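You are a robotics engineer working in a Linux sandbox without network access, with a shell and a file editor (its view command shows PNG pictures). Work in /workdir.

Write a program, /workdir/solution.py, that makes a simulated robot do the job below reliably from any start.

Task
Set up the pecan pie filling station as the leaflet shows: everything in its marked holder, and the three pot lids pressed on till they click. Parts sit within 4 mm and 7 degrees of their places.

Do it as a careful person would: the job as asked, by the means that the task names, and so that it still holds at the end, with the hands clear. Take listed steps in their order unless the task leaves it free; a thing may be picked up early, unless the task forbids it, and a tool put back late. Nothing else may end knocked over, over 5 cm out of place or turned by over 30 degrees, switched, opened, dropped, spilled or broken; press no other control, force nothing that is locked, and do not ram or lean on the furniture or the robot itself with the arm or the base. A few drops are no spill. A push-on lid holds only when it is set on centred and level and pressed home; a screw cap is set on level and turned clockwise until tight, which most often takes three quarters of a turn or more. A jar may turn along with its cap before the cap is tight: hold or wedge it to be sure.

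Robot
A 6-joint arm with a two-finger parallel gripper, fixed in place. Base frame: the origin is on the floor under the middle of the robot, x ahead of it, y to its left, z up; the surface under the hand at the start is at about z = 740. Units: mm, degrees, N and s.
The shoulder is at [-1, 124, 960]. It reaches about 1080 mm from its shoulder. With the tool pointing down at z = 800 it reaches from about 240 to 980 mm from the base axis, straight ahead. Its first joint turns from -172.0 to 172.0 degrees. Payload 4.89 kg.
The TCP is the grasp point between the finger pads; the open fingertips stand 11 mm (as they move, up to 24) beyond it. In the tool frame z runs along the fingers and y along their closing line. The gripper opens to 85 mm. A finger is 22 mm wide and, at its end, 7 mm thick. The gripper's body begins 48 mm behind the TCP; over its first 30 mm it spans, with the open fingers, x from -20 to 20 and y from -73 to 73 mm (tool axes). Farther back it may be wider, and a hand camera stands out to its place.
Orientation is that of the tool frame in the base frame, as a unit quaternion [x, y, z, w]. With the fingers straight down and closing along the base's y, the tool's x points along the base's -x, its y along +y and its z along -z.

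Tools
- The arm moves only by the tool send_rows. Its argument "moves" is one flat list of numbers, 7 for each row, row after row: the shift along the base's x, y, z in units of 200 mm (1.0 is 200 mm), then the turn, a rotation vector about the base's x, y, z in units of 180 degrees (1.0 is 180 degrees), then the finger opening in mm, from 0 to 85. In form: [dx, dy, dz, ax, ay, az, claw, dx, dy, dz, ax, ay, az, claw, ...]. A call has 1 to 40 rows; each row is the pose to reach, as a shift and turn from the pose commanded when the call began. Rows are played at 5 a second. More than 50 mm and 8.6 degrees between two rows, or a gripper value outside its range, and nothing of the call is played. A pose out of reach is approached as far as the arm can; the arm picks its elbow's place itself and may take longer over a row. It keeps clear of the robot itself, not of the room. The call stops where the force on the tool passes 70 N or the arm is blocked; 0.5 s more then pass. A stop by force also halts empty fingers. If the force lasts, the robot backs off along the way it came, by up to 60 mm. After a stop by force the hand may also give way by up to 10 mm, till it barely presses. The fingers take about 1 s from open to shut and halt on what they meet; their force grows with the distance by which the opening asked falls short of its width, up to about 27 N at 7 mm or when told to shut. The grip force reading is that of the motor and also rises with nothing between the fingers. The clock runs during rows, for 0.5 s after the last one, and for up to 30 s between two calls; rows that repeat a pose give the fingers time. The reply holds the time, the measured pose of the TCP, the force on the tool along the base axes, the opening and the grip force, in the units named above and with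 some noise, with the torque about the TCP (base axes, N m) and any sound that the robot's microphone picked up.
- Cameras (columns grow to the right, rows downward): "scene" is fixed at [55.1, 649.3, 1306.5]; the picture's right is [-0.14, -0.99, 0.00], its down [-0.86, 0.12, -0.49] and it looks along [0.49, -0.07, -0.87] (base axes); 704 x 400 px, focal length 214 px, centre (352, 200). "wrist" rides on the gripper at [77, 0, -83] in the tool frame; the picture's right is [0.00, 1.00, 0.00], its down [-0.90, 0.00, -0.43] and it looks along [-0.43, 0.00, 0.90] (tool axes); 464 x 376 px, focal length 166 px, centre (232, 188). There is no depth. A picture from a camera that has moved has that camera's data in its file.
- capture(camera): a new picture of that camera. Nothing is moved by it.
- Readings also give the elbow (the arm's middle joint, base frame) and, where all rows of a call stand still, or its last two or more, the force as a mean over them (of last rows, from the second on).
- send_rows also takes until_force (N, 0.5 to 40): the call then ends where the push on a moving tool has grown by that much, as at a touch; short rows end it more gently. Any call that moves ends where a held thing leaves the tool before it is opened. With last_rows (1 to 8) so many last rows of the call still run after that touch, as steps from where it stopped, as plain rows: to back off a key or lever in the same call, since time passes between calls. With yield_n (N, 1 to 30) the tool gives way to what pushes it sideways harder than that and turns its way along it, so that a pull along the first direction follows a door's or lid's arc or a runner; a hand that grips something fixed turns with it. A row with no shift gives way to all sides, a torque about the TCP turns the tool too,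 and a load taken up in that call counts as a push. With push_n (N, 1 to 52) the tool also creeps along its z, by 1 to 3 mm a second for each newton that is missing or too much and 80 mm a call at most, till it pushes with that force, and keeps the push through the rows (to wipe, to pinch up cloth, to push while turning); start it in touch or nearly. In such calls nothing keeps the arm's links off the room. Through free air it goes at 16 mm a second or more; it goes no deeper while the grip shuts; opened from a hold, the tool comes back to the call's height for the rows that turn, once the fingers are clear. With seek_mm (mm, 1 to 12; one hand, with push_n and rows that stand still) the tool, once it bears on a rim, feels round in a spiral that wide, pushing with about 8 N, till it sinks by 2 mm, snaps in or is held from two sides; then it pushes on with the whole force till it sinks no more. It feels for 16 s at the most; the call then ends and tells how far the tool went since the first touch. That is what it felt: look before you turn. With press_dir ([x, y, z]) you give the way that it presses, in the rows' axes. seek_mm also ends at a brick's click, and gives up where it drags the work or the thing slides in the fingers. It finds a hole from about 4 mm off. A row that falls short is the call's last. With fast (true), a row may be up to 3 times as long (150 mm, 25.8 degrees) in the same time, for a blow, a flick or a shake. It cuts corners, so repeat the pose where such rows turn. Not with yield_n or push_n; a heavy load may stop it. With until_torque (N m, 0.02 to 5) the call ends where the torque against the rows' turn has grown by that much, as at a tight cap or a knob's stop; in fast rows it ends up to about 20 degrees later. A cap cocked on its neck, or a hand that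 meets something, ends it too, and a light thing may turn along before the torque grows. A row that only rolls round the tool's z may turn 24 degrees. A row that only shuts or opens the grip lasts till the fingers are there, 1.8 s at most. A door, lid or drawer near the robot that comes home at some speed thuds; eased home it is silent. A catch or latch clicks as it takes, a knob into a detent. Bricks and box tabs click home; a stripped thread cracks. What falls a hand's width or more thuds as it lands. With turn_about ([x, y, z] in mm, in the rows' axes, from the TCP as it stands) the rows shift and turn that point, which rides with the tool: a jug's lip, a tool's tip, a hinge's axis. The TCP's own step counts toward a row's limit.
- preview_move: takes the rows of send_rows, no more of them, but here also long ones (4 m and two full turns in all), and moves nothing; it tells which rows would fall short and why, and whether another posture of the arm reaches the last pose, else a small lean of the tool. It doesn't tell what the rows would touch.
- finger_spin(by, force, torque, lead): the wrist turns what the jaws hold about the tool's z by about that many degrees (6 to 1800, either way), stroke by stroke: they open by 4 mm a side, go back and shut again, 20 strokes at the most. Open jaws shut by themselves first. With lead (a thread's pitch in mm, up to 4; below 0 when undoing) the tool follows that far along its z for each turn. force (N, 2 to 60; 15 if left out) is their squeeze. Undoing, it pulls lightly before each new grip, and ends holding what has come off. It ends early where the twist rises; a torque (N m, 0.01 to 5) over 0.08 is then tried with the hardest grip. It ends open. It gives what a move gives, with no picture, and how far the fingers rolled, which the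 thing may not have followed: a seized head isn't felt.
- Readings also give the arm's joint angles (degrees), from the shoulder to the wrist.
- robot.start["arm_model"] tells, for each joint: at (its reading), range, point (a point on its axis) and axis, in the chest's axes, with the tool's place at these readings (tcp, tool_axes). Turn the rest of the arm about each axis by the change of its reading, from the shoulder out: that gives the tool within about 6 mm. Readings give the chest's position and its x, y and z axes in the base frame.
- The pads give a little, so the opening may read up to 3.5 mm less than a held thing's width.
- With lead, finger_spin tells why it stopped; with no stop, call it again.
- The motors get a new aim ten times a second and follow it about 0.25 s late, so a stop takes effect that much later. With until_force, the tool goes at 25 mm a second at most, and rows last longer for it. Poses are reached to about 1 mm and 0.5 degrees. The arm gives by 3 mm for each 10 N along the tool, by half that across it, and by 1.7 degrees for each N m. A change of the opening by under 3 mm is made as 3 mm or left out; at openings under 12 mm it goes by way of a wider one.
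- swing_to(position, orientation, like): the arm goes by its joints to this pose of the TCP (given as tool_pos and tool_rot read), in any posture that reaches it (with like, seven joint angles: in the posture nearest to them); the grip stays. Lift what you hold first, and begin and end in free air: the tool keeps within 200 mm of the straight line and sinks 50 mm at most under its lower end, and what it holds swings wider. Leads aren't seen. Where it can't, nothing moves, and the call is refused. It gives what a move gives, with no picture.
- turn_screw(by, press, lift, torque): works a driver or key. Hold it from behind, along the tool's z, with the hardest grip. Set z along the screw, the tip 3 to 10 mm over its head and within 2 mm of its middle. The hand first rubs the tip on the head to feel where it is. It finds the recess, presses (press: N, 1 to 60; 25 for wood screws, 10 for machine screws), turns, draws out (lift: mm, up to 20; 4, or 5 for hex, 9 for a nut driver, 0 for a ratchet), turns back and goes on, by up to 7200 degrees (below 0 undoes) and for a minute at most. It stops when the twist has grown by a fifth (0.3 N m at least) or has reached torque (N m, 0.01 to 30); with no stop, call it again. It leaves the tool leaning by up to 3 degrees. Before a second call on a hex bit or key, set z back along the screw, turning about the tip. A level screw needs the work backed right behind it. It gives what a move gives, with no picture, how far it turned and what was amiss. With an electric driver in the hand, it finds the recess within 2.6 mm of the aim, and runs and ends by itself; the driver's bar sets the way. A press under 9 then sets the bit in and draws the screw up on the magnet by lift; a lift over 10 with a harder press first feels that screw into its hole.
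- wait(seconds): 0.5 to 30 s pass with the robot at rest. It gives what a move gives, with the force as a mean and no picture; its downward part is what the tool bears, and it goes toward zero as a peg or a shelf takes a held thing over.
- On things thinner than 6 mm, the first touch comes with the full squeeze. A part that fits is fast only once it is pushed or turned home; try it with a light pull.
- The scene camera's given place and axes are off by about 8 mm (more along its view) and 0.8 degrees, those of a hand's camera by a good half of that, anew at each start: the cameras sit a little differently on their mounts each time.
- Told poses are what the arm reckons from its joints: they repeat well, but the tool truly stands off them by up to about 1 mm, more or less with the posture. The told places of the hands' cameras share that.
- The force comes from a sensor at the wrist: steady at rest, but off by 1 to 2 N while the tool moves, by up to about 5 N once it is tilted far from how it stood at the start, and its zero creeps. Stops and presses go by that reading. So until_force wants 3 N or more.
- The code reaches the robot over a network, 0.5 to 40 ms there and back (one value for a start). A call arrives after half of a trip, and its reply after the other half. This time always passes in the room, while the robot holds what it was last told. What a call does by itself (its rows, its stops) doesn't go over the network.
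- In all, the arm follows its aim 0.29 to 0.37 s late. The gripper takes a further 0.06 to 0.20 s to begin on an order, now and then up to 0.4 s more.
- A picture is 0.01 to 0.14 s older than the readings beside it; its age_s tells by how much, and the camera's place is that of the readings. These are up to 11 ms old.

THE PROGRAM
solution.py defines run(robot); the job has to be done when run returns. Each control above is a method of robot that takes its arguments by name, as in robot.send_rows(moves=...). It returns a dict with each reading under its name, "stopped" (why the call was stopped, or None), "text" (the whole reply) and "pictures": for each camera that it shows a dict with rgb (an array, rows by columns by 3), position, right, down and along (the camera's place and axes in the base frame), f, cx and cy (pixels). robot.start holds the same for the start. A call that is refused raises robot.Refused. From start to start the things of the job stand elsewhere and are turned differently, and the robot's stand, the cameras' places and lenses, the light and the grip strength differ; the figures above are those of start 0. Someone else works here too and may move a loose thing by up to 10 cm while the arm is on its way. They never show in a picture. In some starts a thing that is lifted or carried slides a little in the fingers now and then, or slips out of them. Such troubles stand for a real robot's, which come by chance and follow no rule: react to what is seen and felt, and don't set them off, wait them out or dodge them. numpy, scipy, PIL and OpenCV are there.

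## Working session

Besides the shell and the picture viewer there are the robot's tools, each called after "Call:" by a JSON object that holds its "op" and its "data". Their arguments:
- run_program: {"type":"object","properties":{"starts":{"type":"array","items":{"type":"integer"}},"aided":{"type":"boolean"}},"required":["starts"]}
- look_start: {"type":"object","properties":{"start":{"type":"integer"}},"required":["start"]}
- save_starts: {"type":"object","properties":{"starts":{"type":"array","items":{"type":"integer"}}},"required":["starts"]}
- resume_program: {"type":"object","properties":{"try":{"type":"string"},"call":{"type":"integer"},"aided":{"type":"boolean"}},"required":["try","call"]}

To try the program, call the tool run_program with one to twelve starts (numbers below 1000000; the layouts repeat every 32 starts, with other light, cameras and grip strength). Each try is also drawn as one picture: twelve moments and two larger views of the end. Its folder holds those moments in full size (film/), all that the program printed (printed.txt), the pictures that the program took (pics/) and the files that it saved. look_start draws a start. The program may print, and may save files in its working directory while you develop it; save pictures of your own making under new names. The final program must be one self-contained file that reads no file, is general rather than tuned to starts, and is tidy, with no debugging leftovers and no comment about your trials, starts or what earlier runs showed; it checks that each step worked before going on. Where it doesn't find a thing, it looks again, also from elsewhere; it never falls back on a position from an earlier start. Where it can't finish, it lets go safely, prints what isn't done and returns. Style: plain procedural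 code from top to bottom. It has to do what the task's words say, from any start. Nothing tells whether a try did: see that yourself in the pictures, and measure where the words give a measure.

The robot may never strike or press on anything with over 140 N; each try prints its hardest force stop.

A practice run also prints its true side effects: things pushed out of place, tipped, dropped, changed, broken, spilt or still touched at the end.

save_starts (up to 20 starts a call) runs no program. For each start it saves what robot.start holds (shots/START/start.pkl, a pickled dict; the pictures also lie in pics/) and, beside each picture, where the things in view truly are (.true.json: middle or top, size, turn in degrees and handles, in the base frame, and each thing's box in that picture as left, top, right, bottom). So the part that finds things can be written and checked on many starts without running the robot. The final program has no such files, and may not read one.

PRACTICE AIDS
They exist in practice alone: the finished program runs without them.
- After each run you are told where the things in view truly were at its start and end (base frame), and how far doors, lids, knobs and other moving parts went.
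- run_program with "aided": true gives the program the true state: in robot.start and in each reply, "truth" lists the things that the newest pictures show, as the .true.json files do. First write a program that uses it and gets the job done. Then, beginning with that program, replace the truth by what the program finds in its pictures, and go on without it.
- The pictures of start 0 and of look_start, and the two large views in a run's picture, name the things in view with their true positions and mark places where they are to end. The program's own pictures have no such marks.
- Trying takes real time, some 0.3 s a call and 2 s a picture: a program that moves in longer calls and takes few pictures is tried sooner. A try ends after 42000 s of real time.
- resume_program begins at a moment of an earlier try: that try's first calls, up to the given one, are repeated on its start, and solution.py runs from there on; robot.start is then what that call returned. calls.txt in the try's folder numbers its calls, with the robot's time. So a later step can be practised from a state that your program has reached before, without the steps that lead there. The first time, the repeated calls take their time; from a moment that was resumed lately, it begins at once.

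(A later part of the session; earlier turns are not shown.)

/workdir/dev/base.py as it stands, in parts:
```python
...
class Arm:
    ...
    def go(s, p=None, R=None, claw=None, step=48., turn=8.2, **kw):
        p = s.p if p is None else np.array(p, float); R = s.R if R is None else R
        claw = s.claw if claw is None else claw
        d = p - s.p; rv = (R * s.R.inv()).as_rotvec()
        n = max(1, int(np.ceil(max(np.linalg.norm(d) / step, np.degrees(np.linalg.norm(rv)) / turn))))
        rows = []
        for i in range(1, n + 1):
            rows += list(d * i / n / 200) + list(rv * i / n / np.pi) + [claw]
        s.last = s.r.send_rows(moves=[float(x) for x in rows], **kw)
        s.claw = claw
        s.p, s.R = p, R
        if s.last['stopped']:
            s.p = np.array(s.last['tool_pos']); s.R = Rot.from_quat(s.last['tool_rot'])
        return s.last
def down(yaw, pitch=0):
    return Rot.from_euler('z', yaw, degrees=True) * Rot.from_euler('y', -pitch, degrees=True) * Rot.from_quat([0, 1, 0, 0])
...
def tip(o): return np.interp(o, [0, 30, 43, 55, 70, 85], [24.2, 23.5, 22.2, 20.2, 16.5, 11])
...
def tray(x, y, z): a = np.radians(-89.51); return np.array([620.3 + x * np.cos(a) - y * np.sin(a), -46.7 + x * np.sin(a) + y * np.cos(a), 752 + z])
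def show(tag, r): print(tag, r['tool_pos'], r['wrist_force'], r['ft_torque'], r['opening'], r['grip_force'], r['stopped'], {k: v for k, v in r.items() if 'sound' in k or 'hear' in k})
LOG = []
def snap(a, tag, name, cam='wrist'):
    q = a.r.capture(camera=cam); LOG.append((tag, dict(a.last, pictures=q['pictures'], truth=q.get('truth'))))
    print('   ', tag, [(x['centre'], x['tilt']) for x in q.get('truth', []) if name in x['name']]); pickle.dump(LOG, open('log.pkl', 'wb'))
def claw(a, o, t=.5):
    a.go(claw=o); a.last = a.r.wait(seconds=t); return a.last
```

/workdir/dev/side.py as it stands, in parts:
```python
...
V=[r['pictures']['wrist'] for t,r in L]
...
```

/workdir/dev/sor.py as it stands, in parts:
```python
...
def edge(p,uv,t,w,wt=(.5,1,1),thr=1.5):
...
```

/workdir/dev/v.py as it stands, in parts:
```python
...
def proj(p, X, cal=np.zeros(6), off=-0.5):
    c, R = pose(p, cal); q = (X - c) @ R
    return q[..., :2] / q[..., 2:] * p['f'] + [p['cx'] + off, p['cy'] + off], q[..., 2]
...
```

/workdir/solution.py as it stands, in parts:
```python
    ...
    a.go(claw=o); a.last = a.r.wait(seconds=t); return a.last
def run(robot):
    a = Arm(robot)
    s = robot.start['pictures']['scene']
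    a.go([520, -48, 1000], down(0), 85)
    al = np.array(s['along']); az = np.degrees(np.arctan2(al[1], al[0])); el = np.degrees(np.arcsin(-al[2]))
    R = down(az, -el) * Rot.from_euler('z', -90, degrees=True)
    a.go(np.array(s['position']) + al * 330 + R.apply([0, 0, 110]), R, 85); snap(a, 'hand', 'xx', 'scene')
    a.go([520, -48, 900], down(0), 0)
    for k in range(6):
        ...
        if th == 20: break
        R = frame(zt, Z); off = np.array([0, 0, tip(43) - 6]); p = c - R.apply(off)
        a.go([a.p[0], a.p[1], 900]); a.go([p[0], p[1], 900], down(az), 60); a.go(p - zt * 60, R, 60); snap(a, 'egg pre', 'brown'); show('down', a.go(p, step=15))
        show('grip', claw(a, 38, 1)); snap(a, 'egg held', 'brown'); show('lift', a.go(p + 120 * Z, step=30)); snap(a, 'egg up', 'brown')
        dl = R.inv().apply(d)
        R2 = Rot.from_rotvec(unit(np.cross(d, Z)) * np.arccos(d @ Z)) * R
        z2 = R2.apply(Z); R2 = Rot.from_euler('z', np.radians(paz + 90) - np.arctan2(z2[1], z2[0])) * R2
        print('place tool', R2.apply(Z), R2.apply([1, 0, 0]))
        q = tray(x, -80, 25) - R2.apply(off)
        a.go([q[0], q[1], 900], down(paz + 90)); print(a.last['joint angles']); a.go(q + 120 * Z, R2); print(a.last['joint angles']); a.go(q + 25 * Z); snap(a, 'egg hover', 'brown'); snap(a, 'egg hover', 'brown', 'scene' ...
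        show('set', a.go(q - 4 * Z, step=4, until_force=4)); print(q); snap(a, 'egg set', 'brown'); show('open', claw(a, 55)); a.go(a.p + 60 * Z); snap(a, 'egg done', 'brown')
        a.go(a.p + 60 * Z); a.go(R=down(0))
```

View /workdir/view/a.png

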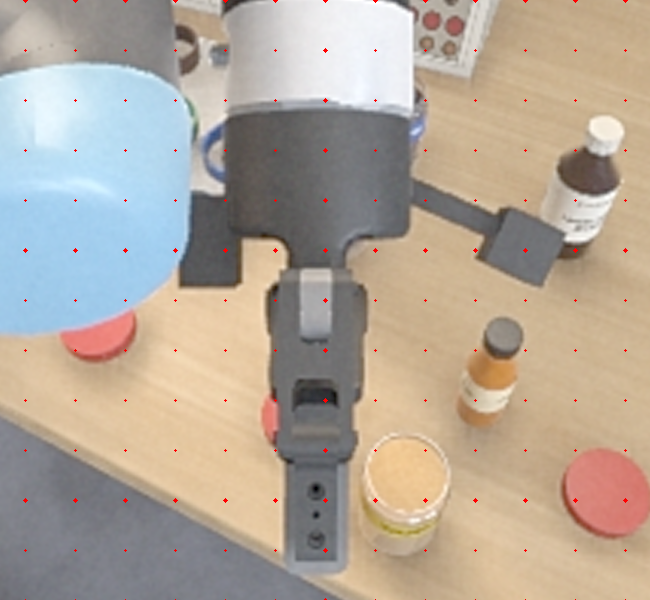

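```bash
cd /workdir && python3 - <<'E'
b=open('dev/base.py').read()
b=b.replace("        if s.last['stopped']:\n","        if s.last['stopped']:\n            if 'as was asked' not in s.last['stopped']: print('!!!!', s.last['time'], s.last['stopped'], s.last['tool_pos'], s.last['joint angles'], p)\n")
b=b.replace("r['stopped'], {k: v for k, v in r.items() if 'sound' in k or 'hear' in k})","(r['stopped'] or '')[:30], [l for l in r['text'].split('\\n') if not l.startswith(('time','tool_','wrist_','ft_','open','grip','joint','elbow','chest','stopped in'))])")
open('dev/base.py','w').write(b)
s=open('solution.py').read(); s=s[s.index('def run(robot)'):]
s=s.replace("        q = tray(x, -80, 25) - R2.apply(off)\n","        w = R2.apply([0, 1, 0]); R2 = Rot.from_rotvec(np.cross(Z, w) * np.radians(2.5)) * R2\n        q = tray(x, -80, 25) + 1.7 * w - R2.apply(off); print('ring', tray(x, -80, 0), w)\n")
s+='''
    a.go([a.p[0], a.p[1], 960])
    for name, c, h, r, xy, depth, yaw in (('syrup', [670, -499.4], 135, 12, (50, 78), 30, 0), ('bourbon', [496.4, -489.2], 112, 12, (140, 78), 25, 0), ('sugar', [398.9, -467.9], 84, 27, (18, -5), 38, 45), ('pecan', [588.6, -329.4], 84, 27, (95, -5), 38, 45), ('choco', [688.8, -333.5], 84, 27, (172, -5), 38, 45)):
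        zt = h + tip(2 * r) - depth; p = np.array([c[0], c[1], 740 + zt])
        a.go([p[0], p[1], 1000], down(-45), 2 * r + 20); a.go(p); show(name, claw(a, 0, 1)); a.go(p + 170 * Z); snap(a, 'up', name)
        q = tray(xy[0], xy[1], zt); a.go(q + 160 * Z, down(yaw)); r_ = a.go(q + 30 * Z); print(q, r_['tool_pos']); snap(a, 'hover', name)
        show('set', a.go(q - 4 * Z, step=4, until_force=5)); snap(a, 'set', name); show('open', claw(a, 2 * r + 10)); a.go([a.p[0], a.p[1], 1000]); snap(a, 'done', name)
    for c, x in (([425, -204.6], 18), ([473.5, -588.7], 95), ([429.1, -379.2], 172)):
        p = np.array([c[0], c[1], 742 + tip(57)]); a.go([p[0], p[1], 930], down(0), 75); a.go(p + 20 * Z); a.go(p); show('lid', claw(a, 0, 1)); a.go(p + 170 * Z); snap(a, 'up', 'lid')
        q = tray(x, -5, 86 - 14 + 2 + tip(57)); a.go(q + 90 * Z, down(45)); r_ = a.go(q + 20 * Z); print(q, r_['tool_pos']); snap(a, 'hover', 'lid')
        show('set', a.go(q - 4 * Z, step=3, until_force=5)); snap(a, 'set', 'lid')
        if x == 18:
            for k in range(8): show('push', a.go(a.p - 2 * Z))
            snap(a, 'pushed', 'lid'); a.go(a.p + 8 * Z)
        show('open', claw(a, 68)); a.go(a.p + 50 * Z); snap(a, 'done', 'lid')
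        claw(a, 20); a.go(tray(x, -5, 86 + 24 + 12)); show('touch', a.go(a.p - 20 * Z, step=3, until_force=5))
        for k in range(7): show('push', a.go(a.p - 2 * Z))
        a.go([a.p[0], a.p[1], 930]); snap(a, 'pressed', 'lid')
'''
open('solution.py','w').write(b+s)
E
```

```text
(no output)
```

Call:
{"op": "run_program", "data": {"starts": [20], "aided": true}}

```text
start 20: the program ran to its end; ended at 329 s after 277 calls; force stops 1, the hardest at 70 N; side effects: none; picture: runs/009_start20/film.png
truly, at the start (base frame, mm): filling station tray middle [620.0, -48.0, 763.0], turned -90.0 degrees; small mixing bowl middle [684.0, 395.0, 778.0], turned -161.0 degrees; brown egg middle [353.0, 391.0, 759.0], turned -171.0 degrees; brown egg middle [409.0, 532.0, 759.0], turned 169.0 degrees; brown egg middle [565.0, 185.0, 760.0], turned -52.0 degrees; sugar pot middle [399.0, -469.0, 782.0], turned 139.0 degrees; pecan pot middle [589.0, -330.0, 782.0], turned 21.0 degrees; chocolate chip pot middle [689.0, -334.0, 782.0], turned 2.0 degrees; corn syrup bottle middle [670.0, -500.0, 807.0], turned -41.0 degrees; bourbon bottle middle [497.0, -490.0, 796.0], turned 14.0 degrees; short whisk middle [405.0, -23.0, 759.0], turned -94.0 degrees; pot lid middle [425.0, -205.0, 747.0], turned -69.0 degrees; pot lid middle [473.0, -589.0, 747.0], turned 164.0 degrees; pot lid middle [429.0, -380.0, 747.0], turned -174.0 degrees; egg flat middle [445.0, 300.0, 749.0], turned -90.0 degrees; leaflet middle [883.0, -145.0, 873.0], turned -84.0 degrees
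truly, at the end (base frame, mm): filling station tray middle [620.0, -48.0, 763.0], turned -90.0 degrees; small mixing bowl middle [640.0, 60.0, 789.0], turned -160.0 degrees; brown egg middle [542.0, -224.0, 779.0], turned 142.0 degrees; brown egg middle [542.0, -65.0, 779.0], turned 66.0 degrees; brown egg middle [565.0, 185.0, 760.0], turned -52.0 degrees; sugar pot middle [616.0, -65.0, 793.0], turned -133.0 degrees; pecan pot middle [616.0, -142.0, 793.0], turned 110.0 degrees; chocolate chip pot middle [768.0, -378.0, 767.0], turned -93.0 degrees; corn syrup bottle middle [699.0, -96.0, 818.0], turned 5.0 degrees; bourbon bottle middle [700.0, -187.0, 807.0], turned 59.0 degrees; short whisk middle [405.0, -23.0, 759.0], turned -94.0 degrees; pot lid middle [616.0, -65.0, 834.0], turned -27.0 degrees; pot lid middle [616.0, -142.0, 834.0], turned -151.0 degrees; pot lid middle [617.0, -219.0, 776.0], turned -128.0 degrees; leaflet middle [885.0, -144.0, 873.0], turned -83.0 degrees
0.5 0.2  ['stops so far: 1, the hardest at 70 N']
push [616.4, -142.1, 865.0] [-2.0, -0.2, 17.5] [0.09, 0.25, 0.0] 20.5 0.9  ['heard: snap', 'stops so far: 1, the hardest at 70 N']
push [616.7, -142.5, 864.9] [-2.9, 1.7, 22.1] [0.12, 0.23, 0.01] 20.8 1.8  ['stops so far: 1, the hardest at 70 N']
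push [616.7, -142.4, 864.9] [-2.2, 0.5, 26.5] [0.13, 0.36, 0.01] 20.8 1.9  ['stops so far: 1, the hardest at 70 N']
push [616.9, -142.4, 864.8] [-3.1, 0.1, 31.0] [0.2, 0.35, 0.0] 20.8 2.5  ['stops so far: 1, the hardest at 70 N']
    pressed [([616.0, -65.0, 834.0], 0), ([616.0, -142.0, 834.0], 0), ([429.0, -380.0, 747.0], 0)]
lid [429.1, -378.7, 761.6] [0.2, 0.3, 0.8] [-0.01, 0.03, 0.0] 58.3 36.3  ['mean force: [0.04, -0.05, 0.87]', 'stops so far: 1, the hardest at 70 N']
    up [([616.0, -65.0, 834.0], 0), ([616.0, -142.0, 834.0], 0), ([429.0, -379.0, 917.0], 0)]
[ 616.77112841 -218.73647016  845.70666667] [616.8, -218.6, 865.8]
    hover [([616.0, -65.0, 834.0], 0), ([616.0, -142.0, 834.0], 0), ([617.0, -219.0, 851.0], 0)]
set [616.6, -218.7, 841.5] [0.1, -0.4, 0.4] [0.06, 0.0, 0.01] 58.3 36.8  ['stops so far: 1, the hardest at 70 N']
    set [([616.0, -65.0, 834.0], 0), ([616.0, -142.0, 834.0], 0), ([617.0, -219.0, 827.0], 0)]
open [616.7, -218.7, 841.5] [0.3, 0.0, 0.9] [0.01, 0.04, 0.01] 68.5 0.0  ['mean force: [0.32, -0.16, 0.81]', 'stops so far: 1, the hardest at 70 N']
    done [([616.0, -65.0, 834.0], 0), ([616.0, -142.0, 834.0], 0), ([617.0, -219.0, 776.0], 1)]
touch [616.9, -218.8, 853.5] [0.0, 0.2, 0.5] [0.0, -0.01, 0.0] 20.1 0.1  ['stops so far: 1, the hardest at 70 N']
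push [616.8, -218.9, 851.4] [0.0, -0.1, 0.8] [0.03, -0.01, 0.0] 20.1 0.0  ['stops so far: 1, the hardest at 70 N']
push [616.9, -219.2, 849.4] [-0.2, 0.0, 0.7] [0.02, -0.03, 0.0] 20.1 0.0  ['stops so far: 1, the hardest at 70 N']
push [616.9, -218.9, 847.5] [0.0, 0.1, 1.1] [0.0, -0.01, 0.01] 20.1 0.1  ['stops so far: 1, the hardest at 70 N']
push [616.7, -218.8, 845.4] [0.5, -0.3, 0.9] [0.07, 0.05, 0.0] 20.1 0.0  ['stops so far: 1, the hardest at 70 N']
push [616.7, -218.9, 843.4] [0.4, -0.4, 1.4] [0.08, 0.03, 0.0] 20.1 0.0  ['stops so far: 1, the hardest at 70 N']
push [616.6, -219.0, 841.7] [0.5, 0.0, 1.2] [0.03, 0.05, 0.01] 20.1 0.1  ['stops so far: 1, the hardest at 70 N']
push [616.6, -218.9, 839.6] [0.4, 0.0, 0.8] [0.02, 0.05, 0.01] 20.1 0.0  ['stops so far: 1, the hardest at 70 N']
    pressed [([616.0, -65.0, 834.0], 0), ([616.0, -142.0, 834.0], 0), ([617.0, -219.0, 776.0], 1)]
```

```bash
cd /workdir && sed -i "s/'stops so far: 1, the hardest at 70 N'//" runs/009_start20/printed.txt; sed -n '17,175p' runs/009_start20/printed.txt | grep -v -E "^    (up|hover) " | sed -E "s/'mean force: [^']*',? ?//; s/\[\]//; s/stopped in row/sir/; s/\.0,/,/g" | cut -c1-170
```

```text
!!!! 26.4 sir 6: the force on the tool passed its limit at 70 N (the readings are from after the stop); the commanded pose is now the measured one [518.6, -142.9, 789.2] 
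egg 765.0 [-0.1, -0.2, 0.8]
floor 750.9 [-0.1, 0.2, 1.2]
pot 768.8 [-0.1, 0.1, 0.8]
syrup 773.0 [-0.5, -0.4, 0.8]
tube 784.5999999999999 [0.1, -1.1, 0.8]
    bowl pre [([684, 395, 778.0], 0)]
down [683.1, 313.5, 814.5] [0.1, 0.1, 0.6] [-0.03, 0.01, -0.01] 36.0 0.0  
grip [683.5, 314.2, 816.8] [0.6, 2.1, 4.7] [0.7, 0.08, -0.08] 4.7 35.7  
    bowl held [([684, 394, 779.0], 1)]
lift [682.7, 313.8, 864.5] [0.1, 0.3, -2.1] [-0.13, 0, -0.04] 4.3 35.6  
w [682.8, 313.8, 864.5] [0.2, 0.5, -2.1] [-0.16, 0.01, -0.03] 4.3 35.4  
    bowl up [([683, 392, 822.0], 5)]
    bowl hover [([640, 62, 799.0], 5)]
set [641, -17.2, 831.8] [0.5, 0.5, 0.0] [-0.03, 0.04, -0.02] 4.3 35.2 sir 5: the force on 
[641.35847448 -17.56597629 826.05125987]
    bowl set [([640, 62, 791.0], 3)]
open [640.9, -17.1, 831.9] [0.1, 0.3, 0.4] [-0.05, 0.02, -0.03] 30.1 0.1  
    bowl done [([640, 60, 789.0], 0)]
    egg pre [([353, 391, 759.0], 98), ([409, 532, 759.0], 98), ([565, 185, 760.0], 104)]
down [350.7, 401.2, 769.2] [-0.8, -2.1, 0.4] [0.22, -0.04, 0.16] 60.1 0.0  
grip [350.7, 401.2, 769.2] [-0.8, -2, 0.9] [0.27, -0.02, 0.12] 42.5 22.1  
    egg held [([353, 391, 759.0], 98), ([565, 185, 760.0], 104)]
lift [350.7, 400.7, 889.6] [-0.8, -2.3, -0.6] [0.19, -0.06, 0.13] 42.5 21.4  
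    egg up [([353, 391, 879.0], 98), ([565, 185, 760.0], 104)]
place tool [ 0.58619178  0.33843798 -0.73609709] [-0.63747878 -0.36804854 -0.67687597]
ring [ 541.77387109 -219.37787084  752.        ] [-5.00000000e-01  8.66025404e-01  1.66533454e-16]
[-40.2, 11.8, 0, 115.2, 127.7, 90.2, -70.3]
[-60.1, 8.7, 0, 131.1, 143.2, 47.4, -89.8]
    egg hover [([541, -217, 805.0], 4), ([565, 185, 760.0], 104)]
    egg hover [([541, -217, 804.0], 4), ([409, 532, 759.0], 98), ([565, 185, 760.0], 104)]
set [530.9, -222.4, 789.6] [-0.8, 0, 2.5] [0.01, 0.03, -0.03] 42.5 21.2 sir 8: the force on 
[ 531.16748853 -222.93785878  788.91342307]
    egg set [([541, -217, 781.0], 4), ([409, 532, 759.0], 98), ([565, 185, 760.0], 104)]
open [530.9, -222.4, 789.6] [-0.8, -0.5, 1.4] [-0.02, 0.04, -0.02] 55.2 0.1  
    egg done [([542, -224, 779.0], 12), ([409, 532, 759.0], 98), ([565, 185, 760.0], 104)]
    egg pre [([409, 532, 759.0], 98), ([565, 185, 760.0], 104)]
down [410.9, 542.5, 769.9] [-0.5, -1.6, 0.1] [0.14, -0.03, 0.04] 60.5 0.1  
grip [411, 542.5, 770.0] [-0.2, -1.2, 0.2] [0.13, -0.03, 0.04] 42.5 20.5  
    egg held [([410, 532, 759.0], 98), ([565, 185, 760.0], 104)]
lift [410.6, 542.6, 890.1] [-0.6, -1.7, -1.0] [0.09, -0.03, 0.04] 42.5 20.6  
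    egg up [([542, -224, 779.0], 12), ([409, 532, 879.0], 98), ([565, 185, 760.0], 104)]
place tool [ 0.49385418 -0.49385418 -0.71569273] [-0.50607119  0.50607119 -0.69841529]
ring [540.45686169 -65.38350248 752.        ] [ 7.07106781e-01  7.07106781e-01 -1.94289029e-16]
[-23, 6.6, 0, 121.1, 127.6, 90.1, 21.8]
[-10.7, 12.6, 0, 141.8, 192.3, 114.6, 24.5]
    egg hover [([542, -224, 779.0], 12), ([542, -65, 806.0], 4), ([565, 185, 760.0], 104)]
    egg hover [([542, -224, 779.0], 12), ([542, -65, 806.0], 4)]
set [534.4, -56.3, 789.9] [-1.2, -1.9, 1.6] [0.24, -0.1, 0.19] 42.5 21.0 sir 8: the force on 
[534.01611258 -55.82337602 788.58318716]
    egg set [([542, -224, 779.0], 12), ([543, -65, 781.0], 4)]
open [534.4, -56.3, 789.9] [-1.5, -1.5, 0.7] [0.22, -0.09, 0.21] 55.2 0.0  
    egg done [([542, -224, 779.0], 12), ([542, -65, 779.0], 4)]
syrup [669, -499.1, 869.9] [0, 0.2, 3.9] [-0.06, 0.02, -0.02] 23.6 38.2  
[698.72474806 -96.03111484 880.64      ] [698.3, -95.8, 910.3]
set [698.5, -96, 880.8] [-0.1, -0.3, -1.7] [0.03, -0.04, 0.0] 23.6 38.0 sir 9: the force on 
    set [([699, -96, 819.0], 0)]
open [698.5, -96, 880.7] [0.2, 0, 0.9] [-0.01, 0.03, 0.0] 33.5 0.0  
    done [([699, -96, 818.0], 0)]
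bourbon [496.8, -489, 850.9] [-0.4, -0.5, 0.5] [0.1, -0.07, 0.01] 23.6 37.9  
[ 699.49442888 -186.02782362  862.64      ] [699.3, -185.6, 892.7]
set [699.1, -186, 861.9] [0.6, -0.2, 0.9] [0.05, 0.05, -0.01] 23.6 37.7 sir 9: the force on 
    set [([700, -186, 807.0], 0)]
open [699.1, -186.1, 861.9] [0.3, -0.3, 0.9] [0.05, 0.03, -0.01] 34.1 0.2  
    done [([700, -187, 807.0], 0)]
sugar [399.2, -467.9, 806.4] [-0.3, 0.5, 1.2] [-0.03, -0.04, 0.0] 53.6 36.3  
[615.45411901 -64.7421018  818.36666667] [615.8, -64.4, 848.1]
set [615.5, -64.9, 817.3] [0.2, -0.4, 1.0] [-0.01, -0.04, 0.0] 53.6 36.2 sir 9: the force on 
    set [([616, -65, 793.0], 0)]
open [615.5, -64.9, 817.3] [-0.1, -0.4, 0.6] [0.08, -0.03, 0.01] 63.9 0.1  
    done [([616, -64, 793.0], 0)]
pecan [588.8, -328.8, 806.7] [0, -0.2, 1.3] [0.05, -0.01, -0.01] 53.6 37.0  
[ 616.11262371 -141.73928598  818.36666667] [615.9, -141.3, 848.5]
set [616.4, -142.4, 817.5] [-0.9, -0.6, 1.2] [0.06, 0, 0.0] 53.6 37.3 sir 9: the force on 
    set [([617, -142, 793.0], 0)]
open [616.4, -142.4, 817.5] [-0.1, -0.3, 1.0] [0.04, -0.03, -0.01] 64.5 0.0  
    done [([617, -142, 793.0], 0)]
choco [688.4, -332.4, 806.2] [-0.4, -0.5, 0.7] [0.07, -0.08, -0.02] 0.0 27.6  
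[ 616.77112841 -218.73647016  818.36666667] [616.6, -218, 848.5]
set [616.6, -217.7, 814.2] [-0.2, -0.3, 1.0] [0.05, -0.05, -0.01] 0.0 27.6  
    set [([768, -378, 767.0], 90)]
open [616.6, -217.7, 814.1] [-0.3, -0.1, 0.9] [0.03, -0.07, -0.01] 63.5 0.0  
    done [([768, -378, 767.0], 90)]
lid [425.4, -203.5, 762.2] [0.2, 0.3, 1.3] [-0.03, 0.03, 0.0] 58.9 37.1  
[615.45411901 -64.7421018  845.70666667] [615.6, -64.3, 865.9]
set [615.6, -64.3, 850.4] [0.3, -0.6, 1.4] [0.08, 0.01, 0.01] 58.9 37.5 sir 7: the force on 
    set [([616, -64, 835.0], 0), ([473, -589, 747.0], 0), ([429, -380, 747.0], 0)]
push [615.6, -64.3, 850.4] [-0.3, -0.5, 5.8] [0.11, 0.05, 0.0] 58.9 37.1  
push [615.7, -64.1, 850.3] [-0.3, -1.6, 10.0] [0.09, 0.03, 0.0] 58.9 37.2  
push [616.3, -64.3, 850.1] [-1.7, 0.3, 14.8] [0.07, 0.08, 0.01] 58.9 38.0  
push [616.3, -64.3, 850.1] [-2.7, -1, 20.1] [0.07, 0.05, 0.0] 58.9 38.0  
push [616, -64.2, 848.8] [-3.7, -0.8, 22.0] [0.03, 0.13, 0.0] 58.9 37.3  ['heard: snap', ]
push [616.3, -63.9, 847.8] [-3.7, -0.5, 24.0] [0.06, 0.07, 0.03] 58.9 37.9  
push [616.3, -64, 846.4] [-3.8, -0.3, 24.1] [0.03, 0.09, 0.03] 58.9 38.6  
push [616.2, -64.1, 844.1] [-2.4, 0.5, 24.4] [0.1, -0.03, 0.05] 58.9 37.7  
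    pushed [([616, -65, 834.0], 0), ([473, -589, 747.0], 0), ([429, -380, 747.0], 0)]
open [616.1, -64, 844.0] [-0.2, -0.3, 0.9] [0.05, -0.04, 0.01] 68.5 0.0  
    done [([615, -65, 834.0], 0), ([473, -589, 747.0], 0), ([429, -380, 747.0], 0)]
touch [615.6, -64.3, 865.4] [0.1, 0.3, 1.5] [-0.01, -0.02, 0.0] 19.5 0.1 sir 5: the force on 
push [615.6, -64.3, 865.3] [-0.3, 0.3, 5.4] [0, 0.11, -0.01] 19.5 0.1  
push [615.7, -64.4, 865.3] [-1.2, 1, 10.0] [-0.01, 0.14, -0.01] 19.5 1.0  
push [615.9, -64.5, 865.2] [-2.3, 1.2, 14.8] [0.03, 0.16, -0.01] 20.1 1.0  
push [616.1, -64.6, 865.2] [-3.1, 1.4, 19.7] [0.07, 0.24, -0.01] 20.1 2.1  
push [616, -64.5, 865.0] [-3.4, 0, 24.1] [0.06, 0.28, 0.0] 20.5 1.6  
push [616.1, -64.5, 865.0] [-4.4, 0.2, 28.5] [0.04, 0.27, -0.01] 20.5 2.3  
push [616.3, -64.6, 864.9] [-5.1, 0.2, 33.3] [0.11, 0.35, 0.0] 20.8 3.4  
    pressed [([616, -65, 834.0], 0), ([473, -589, 747.0], 0), ([429, -380, 747.0], 0)]
lid [473.2, -588.7, 762.0] [0.2, 0.1, 0.7] [0, 0.03, 0.0] 58.3 37.1  
[ 616.11262371 -141.73928598  845.70666667] [616.2, -141.1, 865.9]
set [615.9, -141.5, 850.0] [-0.2, -0.7, 1.2] [0.13, -0.09, -0.01] 58.3 37.1 sir 8: the force on 
    set [([616, -65, 834.0], 0), ([616, -141, 835.0], 0), ([429, -380, 747.0], 0)]
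open [615.9, -141.5, 850.0] [0.2, -0.1, 0.5] [0.04, 0.02, 0.0] 68.5 0.0  
    done [([616, -65, 834.0], 0), ([616, -141, 835.0], 0), ([429, -380, 747.0], 0)]
touch [616.3, -141.8, 866.4] [0.3, 0, 2.0] [0.02, 0.02, -0.01] 20.5 0.1 sir 5: the force on 
push [616.4, -141.8, 866.3] [0.2, 0.2, 5.5] [0.02, 0.08, -0.01] 20.5 0.5  
push [616.7, -142, 866.2] [-0.5, 0.4, 9.7] [0.05, 0.08, 0.0] 20.5 0.4  
push [616.9, -142.1, 866.1] [-1, 0.9, 14.9] [0.04, 0.19, 0.0] 20.5 0.2  
push [616.4, -142.1, 865.0] [-2, -0.2, 17.5] [0.09, 0.25, 0.0] 20.5 0.9  ['heard: snap', ]
push [616.7, -142.5, 864.9] [-2.9, 1.7, 22.1] [0.12, 0.23, 0.01] 20.8 1.8  
push [616.7, -142.4, 864.9] [-2.2, 0.5, 26.5] [0.13, 0.36, 0.01] 20.8 1.9  
push [616.9, -142.4, 864.8] [-3.1, 0.1, 31.0] [0.2, 0.35, 0.0] 20.8 2.5  
    pressed [([616, -65, 834.0], 0), ([616, -142, 834.0], 0), ([429, -380, 747.0], 0)]
lid [429.1, -378.7, 761.6] [0.2, 0.3, 0.8] [-0.01, 0.03, 0.0] 58.3 36.3  
[ 616.77112841 -218.73647016  845.70666667] [616.8, -218.6, 865.8]
set [616.6, -218.7, 841.5] [0.1, -0.4, 0.4] [0.06, 0, 0.01] 58.3 36.8  
    set [([616, -65, 834.0], 0), ([616, -142, 834.0], 0), ([617, -219, 827.0], 0)]
open [616.7, -218.7, 841.5] [0.3, 0, 0.9] [0.01, 0.04, 0.01] 68.5 0.0  
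    done [([616, -65, 834.0], 0), ([616, -142, 834.0], 0), ([617, -219, 776.0], 1)]
touch [616.9, -218.8, 853.5] [0, 0.2, 0.5] [0, -0.01, 0.0] 20.1 0.1  
push [616.8, -218.9, 851.4] [0, -0.1, 0.8] [0.03, -0.01, 0.0] 20.1 0.0  
push [616.9, -219.2, 849.4] [-0.2, 0, 0.7] [0.02, -0.03, 0.0] 20.1 0.0  
push [616.9, -218.9, 847.5] [0, 0.1, 1.1] [0, -0.01, 0.01] 20.1 0.1  
push [616.7, -218.8, 845.4] [0.5, -0.3, 0.9] [0.07, 0.05, 0.0] 20.1 0.0  
push [616.7, -218.9, 843.4] [0.4, -0.4, 1.4] [0.08, 0.03, 0.0] 20.1 0.0  
push [616.6, -219, 841.7] [0.5, 0, 1.2] [0.03, 0.05, 0.01] 20.1 0.1  
push [616.6, -218.9, 839.6] [0.4, 0, 0.8] [0.02, 0.05, 0.01] 20.1 0.0  
    pressed [([616, -65, 834.0], 0), ([616, -142, 834.0], 0), ([617, -219, 776.0], 1)]
```

```bash
cd /workdir && python3 - <<'E'
import pickle,cv2,numpy as np
L=pickle.load(open('runs/009_start20/log.pkl','rb')); last=None
for i,(t,r) in enumerate(L):
    c=[(x['centre'],x['tilt']) for x in r['truth'] if 'choco' in x['name']]
    if c and c!=last: print(i,t,r['time'],r['tool_pos'],c); last=c
print([(i,t,r['time']) for i,(t,r) in enumerate(L)][22:50])
ims=[]
for i in (23,24,27,28,31,32,35,36,43,44,47,48):
    t,r=L[i]; im=list(r['pictures'].values())[0]['rgb'].copy(); cv2.putText(im,f'{i} {t}',(3,14),0,.5,(0,255,255)); ims.append(im)
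cv2.imwrite('view/a.png',np.vstack([np.hstack(ims[i:i+4]) for i in(0,4,8)])[...,::-1])
E
```

```text
0 hand 5.5 [319.5, -449.7, 976.3] [([689.0, -334.0, 782.0], 0)]
37 up 215.8 [688.8, -332.7, 976.2] [([768.0, -378.0, 767.0], 90)]
[(22, 'hover', 139.3), (23, 'set', 141.9), (24, 'done', 145.3), (25, 'up', 155.8), (26, 'hover', 159.5), (27, 'set', 162.2), (28, 'done', 165.8), (29, 'up', 175.3), (30, 'hover', 179.7), (31, 'set', 182.4), (32, 'done', 186.0), (33, 'up', 195.8), (34, 'hover', 200.0), (35, 'set', 202.7), (36, 'done', 206.3), (37, 'up', 215.8), (38, 'hover', 220.0), (39, 'set', 222.6), (40, 'done', 226.8), (41, 'up', 236.2), (42, 'hover', 239.2), (43, 'set', 241.3), (44, 'pushed', 248.4), (45, 'done', 252.9), (46, 'pressed', 265.4), (47, 'up', 276.1), (48, 'hover', 279.9), (49, 'set', 281.9)]
```

View /workdir/view/a.png

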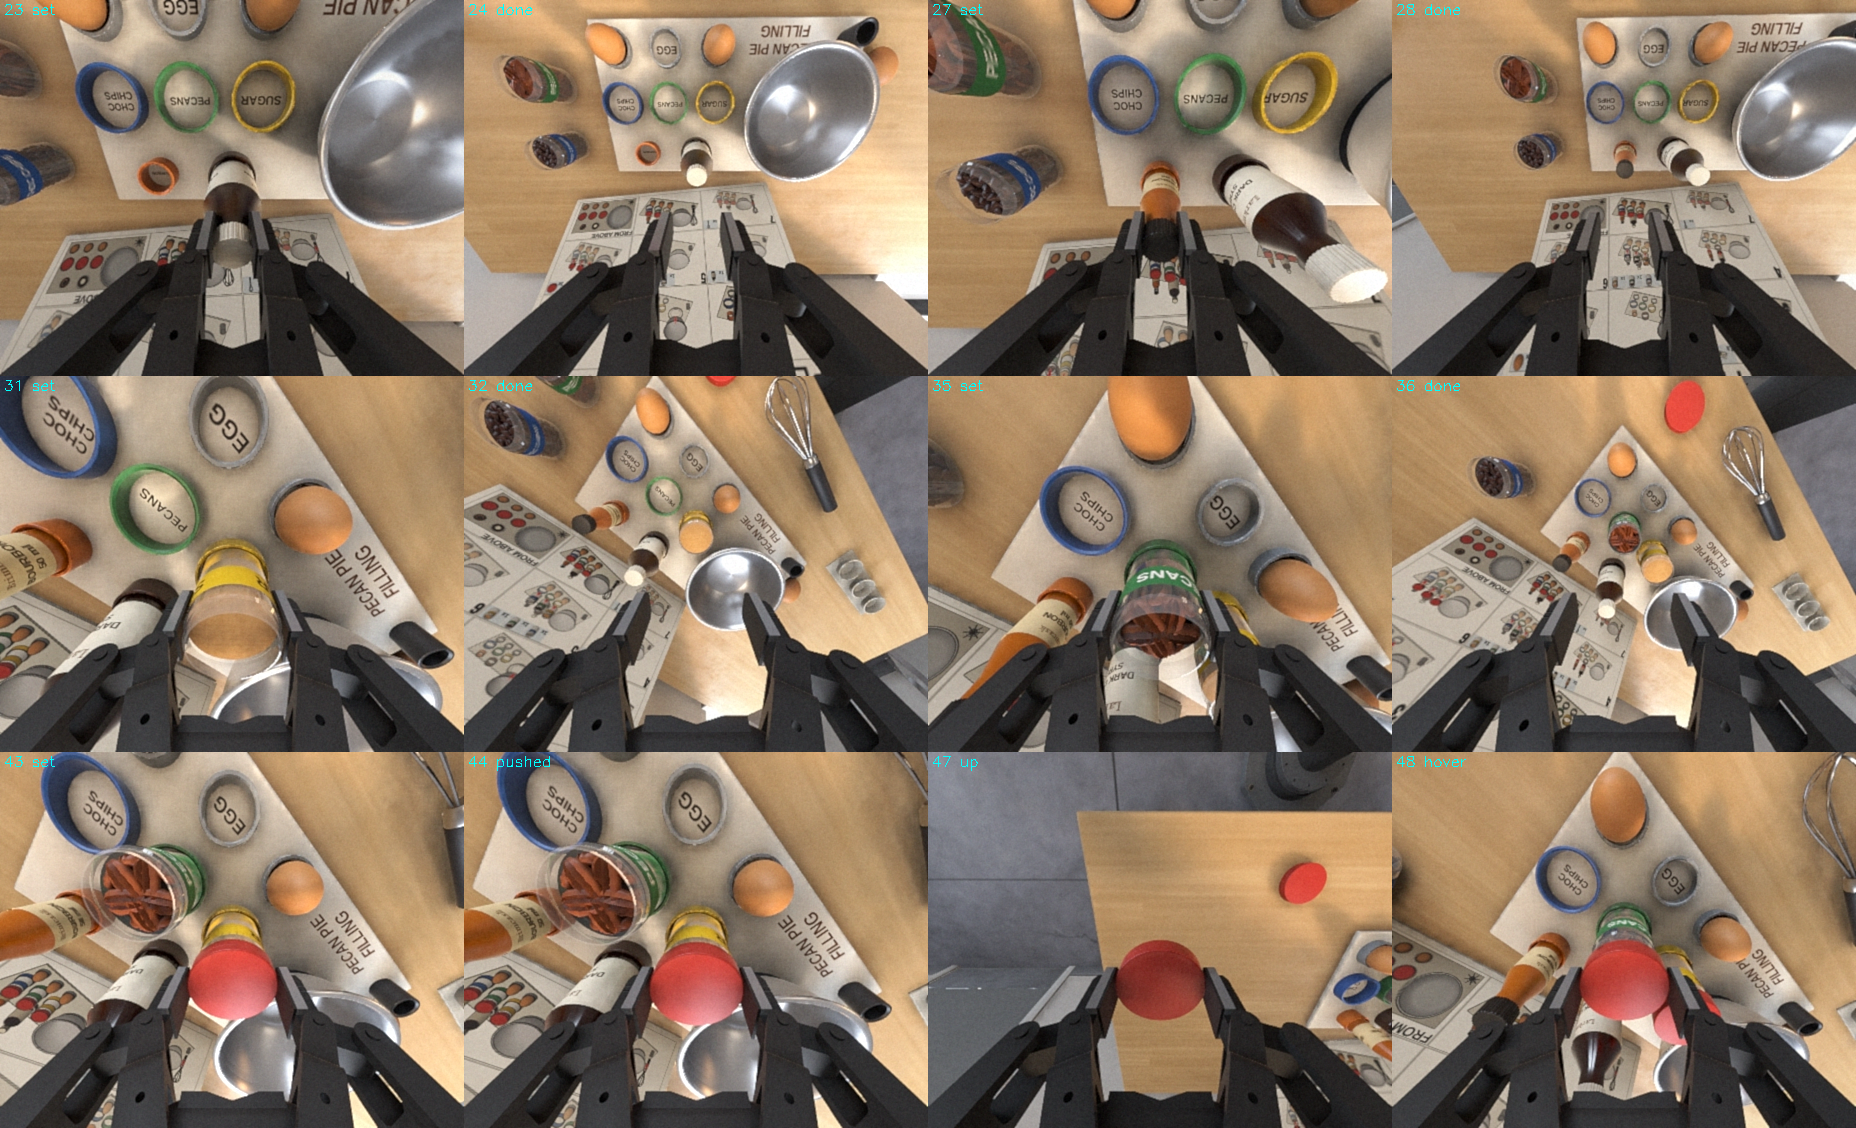

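```bash
cd /workdir && awk '$2>203 && $2<217' runs/009_start20/calls.txt | tr '\n' ';'; cat dev/base.py > solution.py; cat >> solution.py <<'E'
def run(robot):
    a = Arm(robot); a.claw = 64
    snap(a, 'start', 'choco', 'scene')
    p = np.array([688.8, -333.5, 806.4])
    a.go([p[0], p[1], 1000], down(-45), 74); snap(a, 'above', 'choco')
    for z in (930, 870, 840):
        show('d', a.go([p[0], p[1], z])); snap(a, 'above', 'choco')
E
```

```text
162 203.8 s send_rows;163 204.8 s wait;164 206.3 s send_rows;165 206.3 s capture;166 209.3 s send_rows;167 210.9 s send_rows;168 212.8 s send_rows;169 214.3 s wait;170 215.8 s send_rows;171 215.8 s capture;
```

Call:
{"op": "resume_program", "data": {"try": "009_start20", "call": 165, "aided": true}}

```text
start 20: the program ran to its end; ended at 212 s after 9 calls; force stops 1, the hardest at 70 N; side effects: none; picture: runs/010_start20/film.png
truly, at the start (base frame, mm): filling station tray middle [620.0, -48.0, 763.0], turned -90.0 degrees; small mixing bowl middle [684.0, 395.0, 778.0], turned -161.0 degrees; brown egg middle [353.0, 391.0, 759.0], turned -171.0 degrees; brown egg middle [409.0, 532.0, 759.0], turned 169.0 degrees; brown egg middle [565.0, 185.0, 760.0], turned -52.0 degrees; sugar pot middle [399.0, -469.0, 782.0], turned 139.0 degrees; pecan pot middle [589.0, -330.0, 782.0], turned 21.0 degrees; chocolate chip pot middle [689.0, -334.0, 782.0], turned 2.0 degrees; corn syrup bottle middle [670.0, -500.0, 807.0], turned -41.0 degrees; bourbon bottle middle [497.0, -490.0, 796.0], turned 14.0 degrees; short whisk middle [405.0, -23.0, 759.0], turned -94.0 degrees; pot lid middle [425.0, -205.0, 747.0], turned -69.0 degrees; pot lid middle [473.0, -589.0, 747.0], turned 164.0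 degrees; pot lid middle [429.0, -380.0, 747.0], turned -174.0 degrees; egg flat middle [445.0, 300.0, 749.0], turned -90.0 degrees; leaflet middle [883.0, -145.0, 873.0], turned -84.0 degrees
truly, at the end (base frame, mm): filling station tray middle [620.0, -48.0, 763.0], turned -90.0 degrees; small mixing bowl middle [640.0, 60.0, 789.0], turned -160.0 degrees; brown egg middle [542.0, -224.0, 779.0], turned 142.0 degrees; brown egg middle [542.0, -65.0, 779.0], turned 66.0 degrees; brown egg middle [565.0, 185.0, 760.0], turned -52.0 degrees; sugar pot middle [616.0, -64.0, 793.0], turned -130.0 degrees; pecan pot middle [617.0, -142.0, 793.0], turned 111.0 degrees; chocolate chip pot middle [765.0, -334.0, 782.0], turned 0.0 degrees; corn syrup bottle middle [699.0, -96.0, 818.0], turned 5.0 degrees; bourbon bottle middle [700.0, -187.0, 807.0], turned 59.0 degrees; short whisk middle [405.0, -23.0, 759.0], turned -94.0 degrees; pot lid middle [425.0, -205.0, 747.0], turned -69.0 degrees; pot lid middle [473.0, -589.0, 747.0], turned 164.0 degrees; pot lid middle [429.0, -380.0, 747.0], turned -174.0 degrees; leaflet middle [883.0, -145.0, 873.0], turned -84.0 degrees
    start [([689.0, -334.0, 782.0], 0)]
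    above [([689.0, -334.0, 782.0], 0)]
d [689.0, -334.4, 929.4] [-0.1, -0.1, 0.7] [0.03, -0.03, 0.0] 74.4 0.1  ['stops so far: 1, the hardest at 70 N']
    above [([689.0, -334.0, 782.0], 0)]
d [689.0, -334.1, 869.4] [0.2, -0.4, 1.2] [0.07, 0.01, 0.0] 74.4 0.1  ['stops so far: 1, the hardest at 70 N']
    above [([752.0, -334.0, 782.0], 0)]
d [688.9, -334.0, 839.7] [0.3, -0.3, 0.7] [0.05, 0.02, 0.01] 74.4 0.0  ['stops so far: 1, the hardest at 70 N']
    above [([765.0, -334.0, 782.0], 0)]
```

```bash
cd /workdir && python3 - <<'E'
import json,numpy as np
S={}
for s in range(32):
    T=json.load(open(f'shots/{s}/pics/000_scene.true.json'))['things']; T2=json.load(open(f'shots/{s}/pics/000_wrist.true.json'))['things']
    T+=[x for x in T2 if x['centre'] not in [y['centre'] for y in T]]
    tr=[x for x in T if 'tray' in x['name']][0]; a=np.radians(tr['yaw']); c=np.array(tr['centre'][:2])
    X=np.array([np.cos(a),np.sin(a)]); Y=np.array([-X[1],X[0]])
    if Y@c<0: X,Y=-X,-Y
    S.setdefault('base',[]).append([([60,0]-c)@X,([60,0]-c)@Y,0])
    for x in T:
        d=np.array(x['centre'][:2])-c; S.setdefault(x['name'],[]).append([d@X,d@Y,(x['yaw']-tr['yaw']+90)%180-90])
for k,v in S.items(): print(k,len(v),np.min(v,0).round(),np.max(v,0).round())
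print(np.array(S['leaflet']).round())
E
cat > dev/leaf.py <<'E'
from side import *
# leaflet face corners by edge fit
x=np.array([883,-144,-84,-96.5,2,40,265,210.])
def pts(x,s,t):
    a=np.radians(x[2]); X=np.array([np.cos(a),np.sin(a),0]); Y=np.array([-X[1],X[0],0])
    return np.array([x[0],x[1],740])+(s*x[7])[:,None]*X+(x[3]+t*(x[5]-x[3]))[:,None]*Y+(x[4]+t*(x[6]-x[4]))[:,None]*np.array([0,0,1])
k=np.linspace(.03,.97,30); o=k*0
s=np.r_[2*k-1,2*k-1,o-1,o+1]; t=np.r_[o,o+1,k,k]; ds=np.r_[o+.01,o+.01,o,o]; dt=.01-ds
VV=[V[i] for i in(0,1,2,3,10,11,12,15,28,30)]
for w in(10,8,6,4,3,2,2):
    M=[]
    for p in VV:
        uv,z=proj(p,pts(x,s,t),cal); tt=proj(p,pts(x,s+ds,t+dt),cal)[0]-uv; tt/=np.linalg.norm(tt,axis=1)[:,None]; ok,m,n=edge(p,np.clip(uv,-99,999),tt,w,(.3,1,1)); M.append((ok&(z>0),m,n))
    def f(y):
        z=x.copy(); z[1:]=y; return np.concatenate([((proj(p,pts(z,s,t),cal)[0]-m)*n).sum(1)[ok] for p,(ok,m,n) in zip(VV,M)])
    r=least_squares(f,x[1:],loss='cauchy',f_scale=w/4); x[1:]=r.x; print(x.round(1),np.median(abs(r.fun)))
ims=[]
for p in VV[:8]:
    im=p['rgb'].copy()
    for u in proj(p,pts(x,s,t),cal)[0]:
        if abs(u).max()<999: cv2.circle(im,tuple(u.round().astype(int)),1,(255,0,255),-1)
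    ims.append(im)
cv2.imwrite('view/a.png',np.hstack(ims[:1]+ims[4:7])[...,::-1])
E
python3 dev/leaf.py
```

```text
base 32 [-108. -732.    0.] [ 211. -522.    0.]
filling station tray 32 [0. 0. 0.] [0. 0. 0.]
small mixing bowl 32 [-453.  -27.  -90.] [-331.  174.   83.]
brown egg 96 [-584. -299.  -89.] [-26.  66.  89.]
sugar pot 32 [ 144. -221.  -89.] [607. 262.  85.]
pecan pot 32 [ 196. -222.  -85.] [547. 230.  87.]
chocolate chip pot 32 [ 278. -278.  -88.] [578. 262.  89.]
corn syrup bottle 32 [ 180. -229.  -88.] [546. 216.  87.]
bourbon bottle 32 [ 139. -255.  -89.] [555. 210.  74.]
short whisk 32 [ -93. -230.  -15.] [ 106. -162.   19.]
pot lid 96 [ 157. -271.  -89.] [603. 270.  89.]
leaflet 9 [-148.  261.   -5.] [ 97. 309.  13.]
egg flat 12 [-393. -210.  -13.] [-325.  -80.    8.]
[[ -61.  287.    5.]
 [  33.  263.   -4.]
 [ -31.  261.   -5.]
 [ -21.  272.    1.]
 [  -5.  267.   -2.]
 [ -60.  309.   13.]
 [  97.  263.    6.]
 [  30.  307.   11.]
 [-148.  278.    8.]]
[ 883.  -144.   -83.8  -98.8    3.3   50.4  259.4  210.2] 0.6038068893482478
[ 883.  -143.9  -83.7  -97.1    3.1   50.1  258.4  211.3] 0.3887637577490419
[ 883.  -143.9  -83.8  -97.4    3.3   50.1  259.   211. ] 0.3067641603457556
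[ 883.  -144.   -83.7  -97.1    3.3   50.6  259.5  211.2] 0.32278629192898506
[ 883.  -144.1  -83.6  -96.5    3.    50.5  259.6  211.5] 0.3457382274164851
[ 883.  -144.1  -83.6  -96.3    2.8   50.5  259.7  211.5] 0.32672558297149823
[ 883.  -144.1  -83.7  -96.2    2.7   50.4  259.8  211.6] 0.3202578560804375
```

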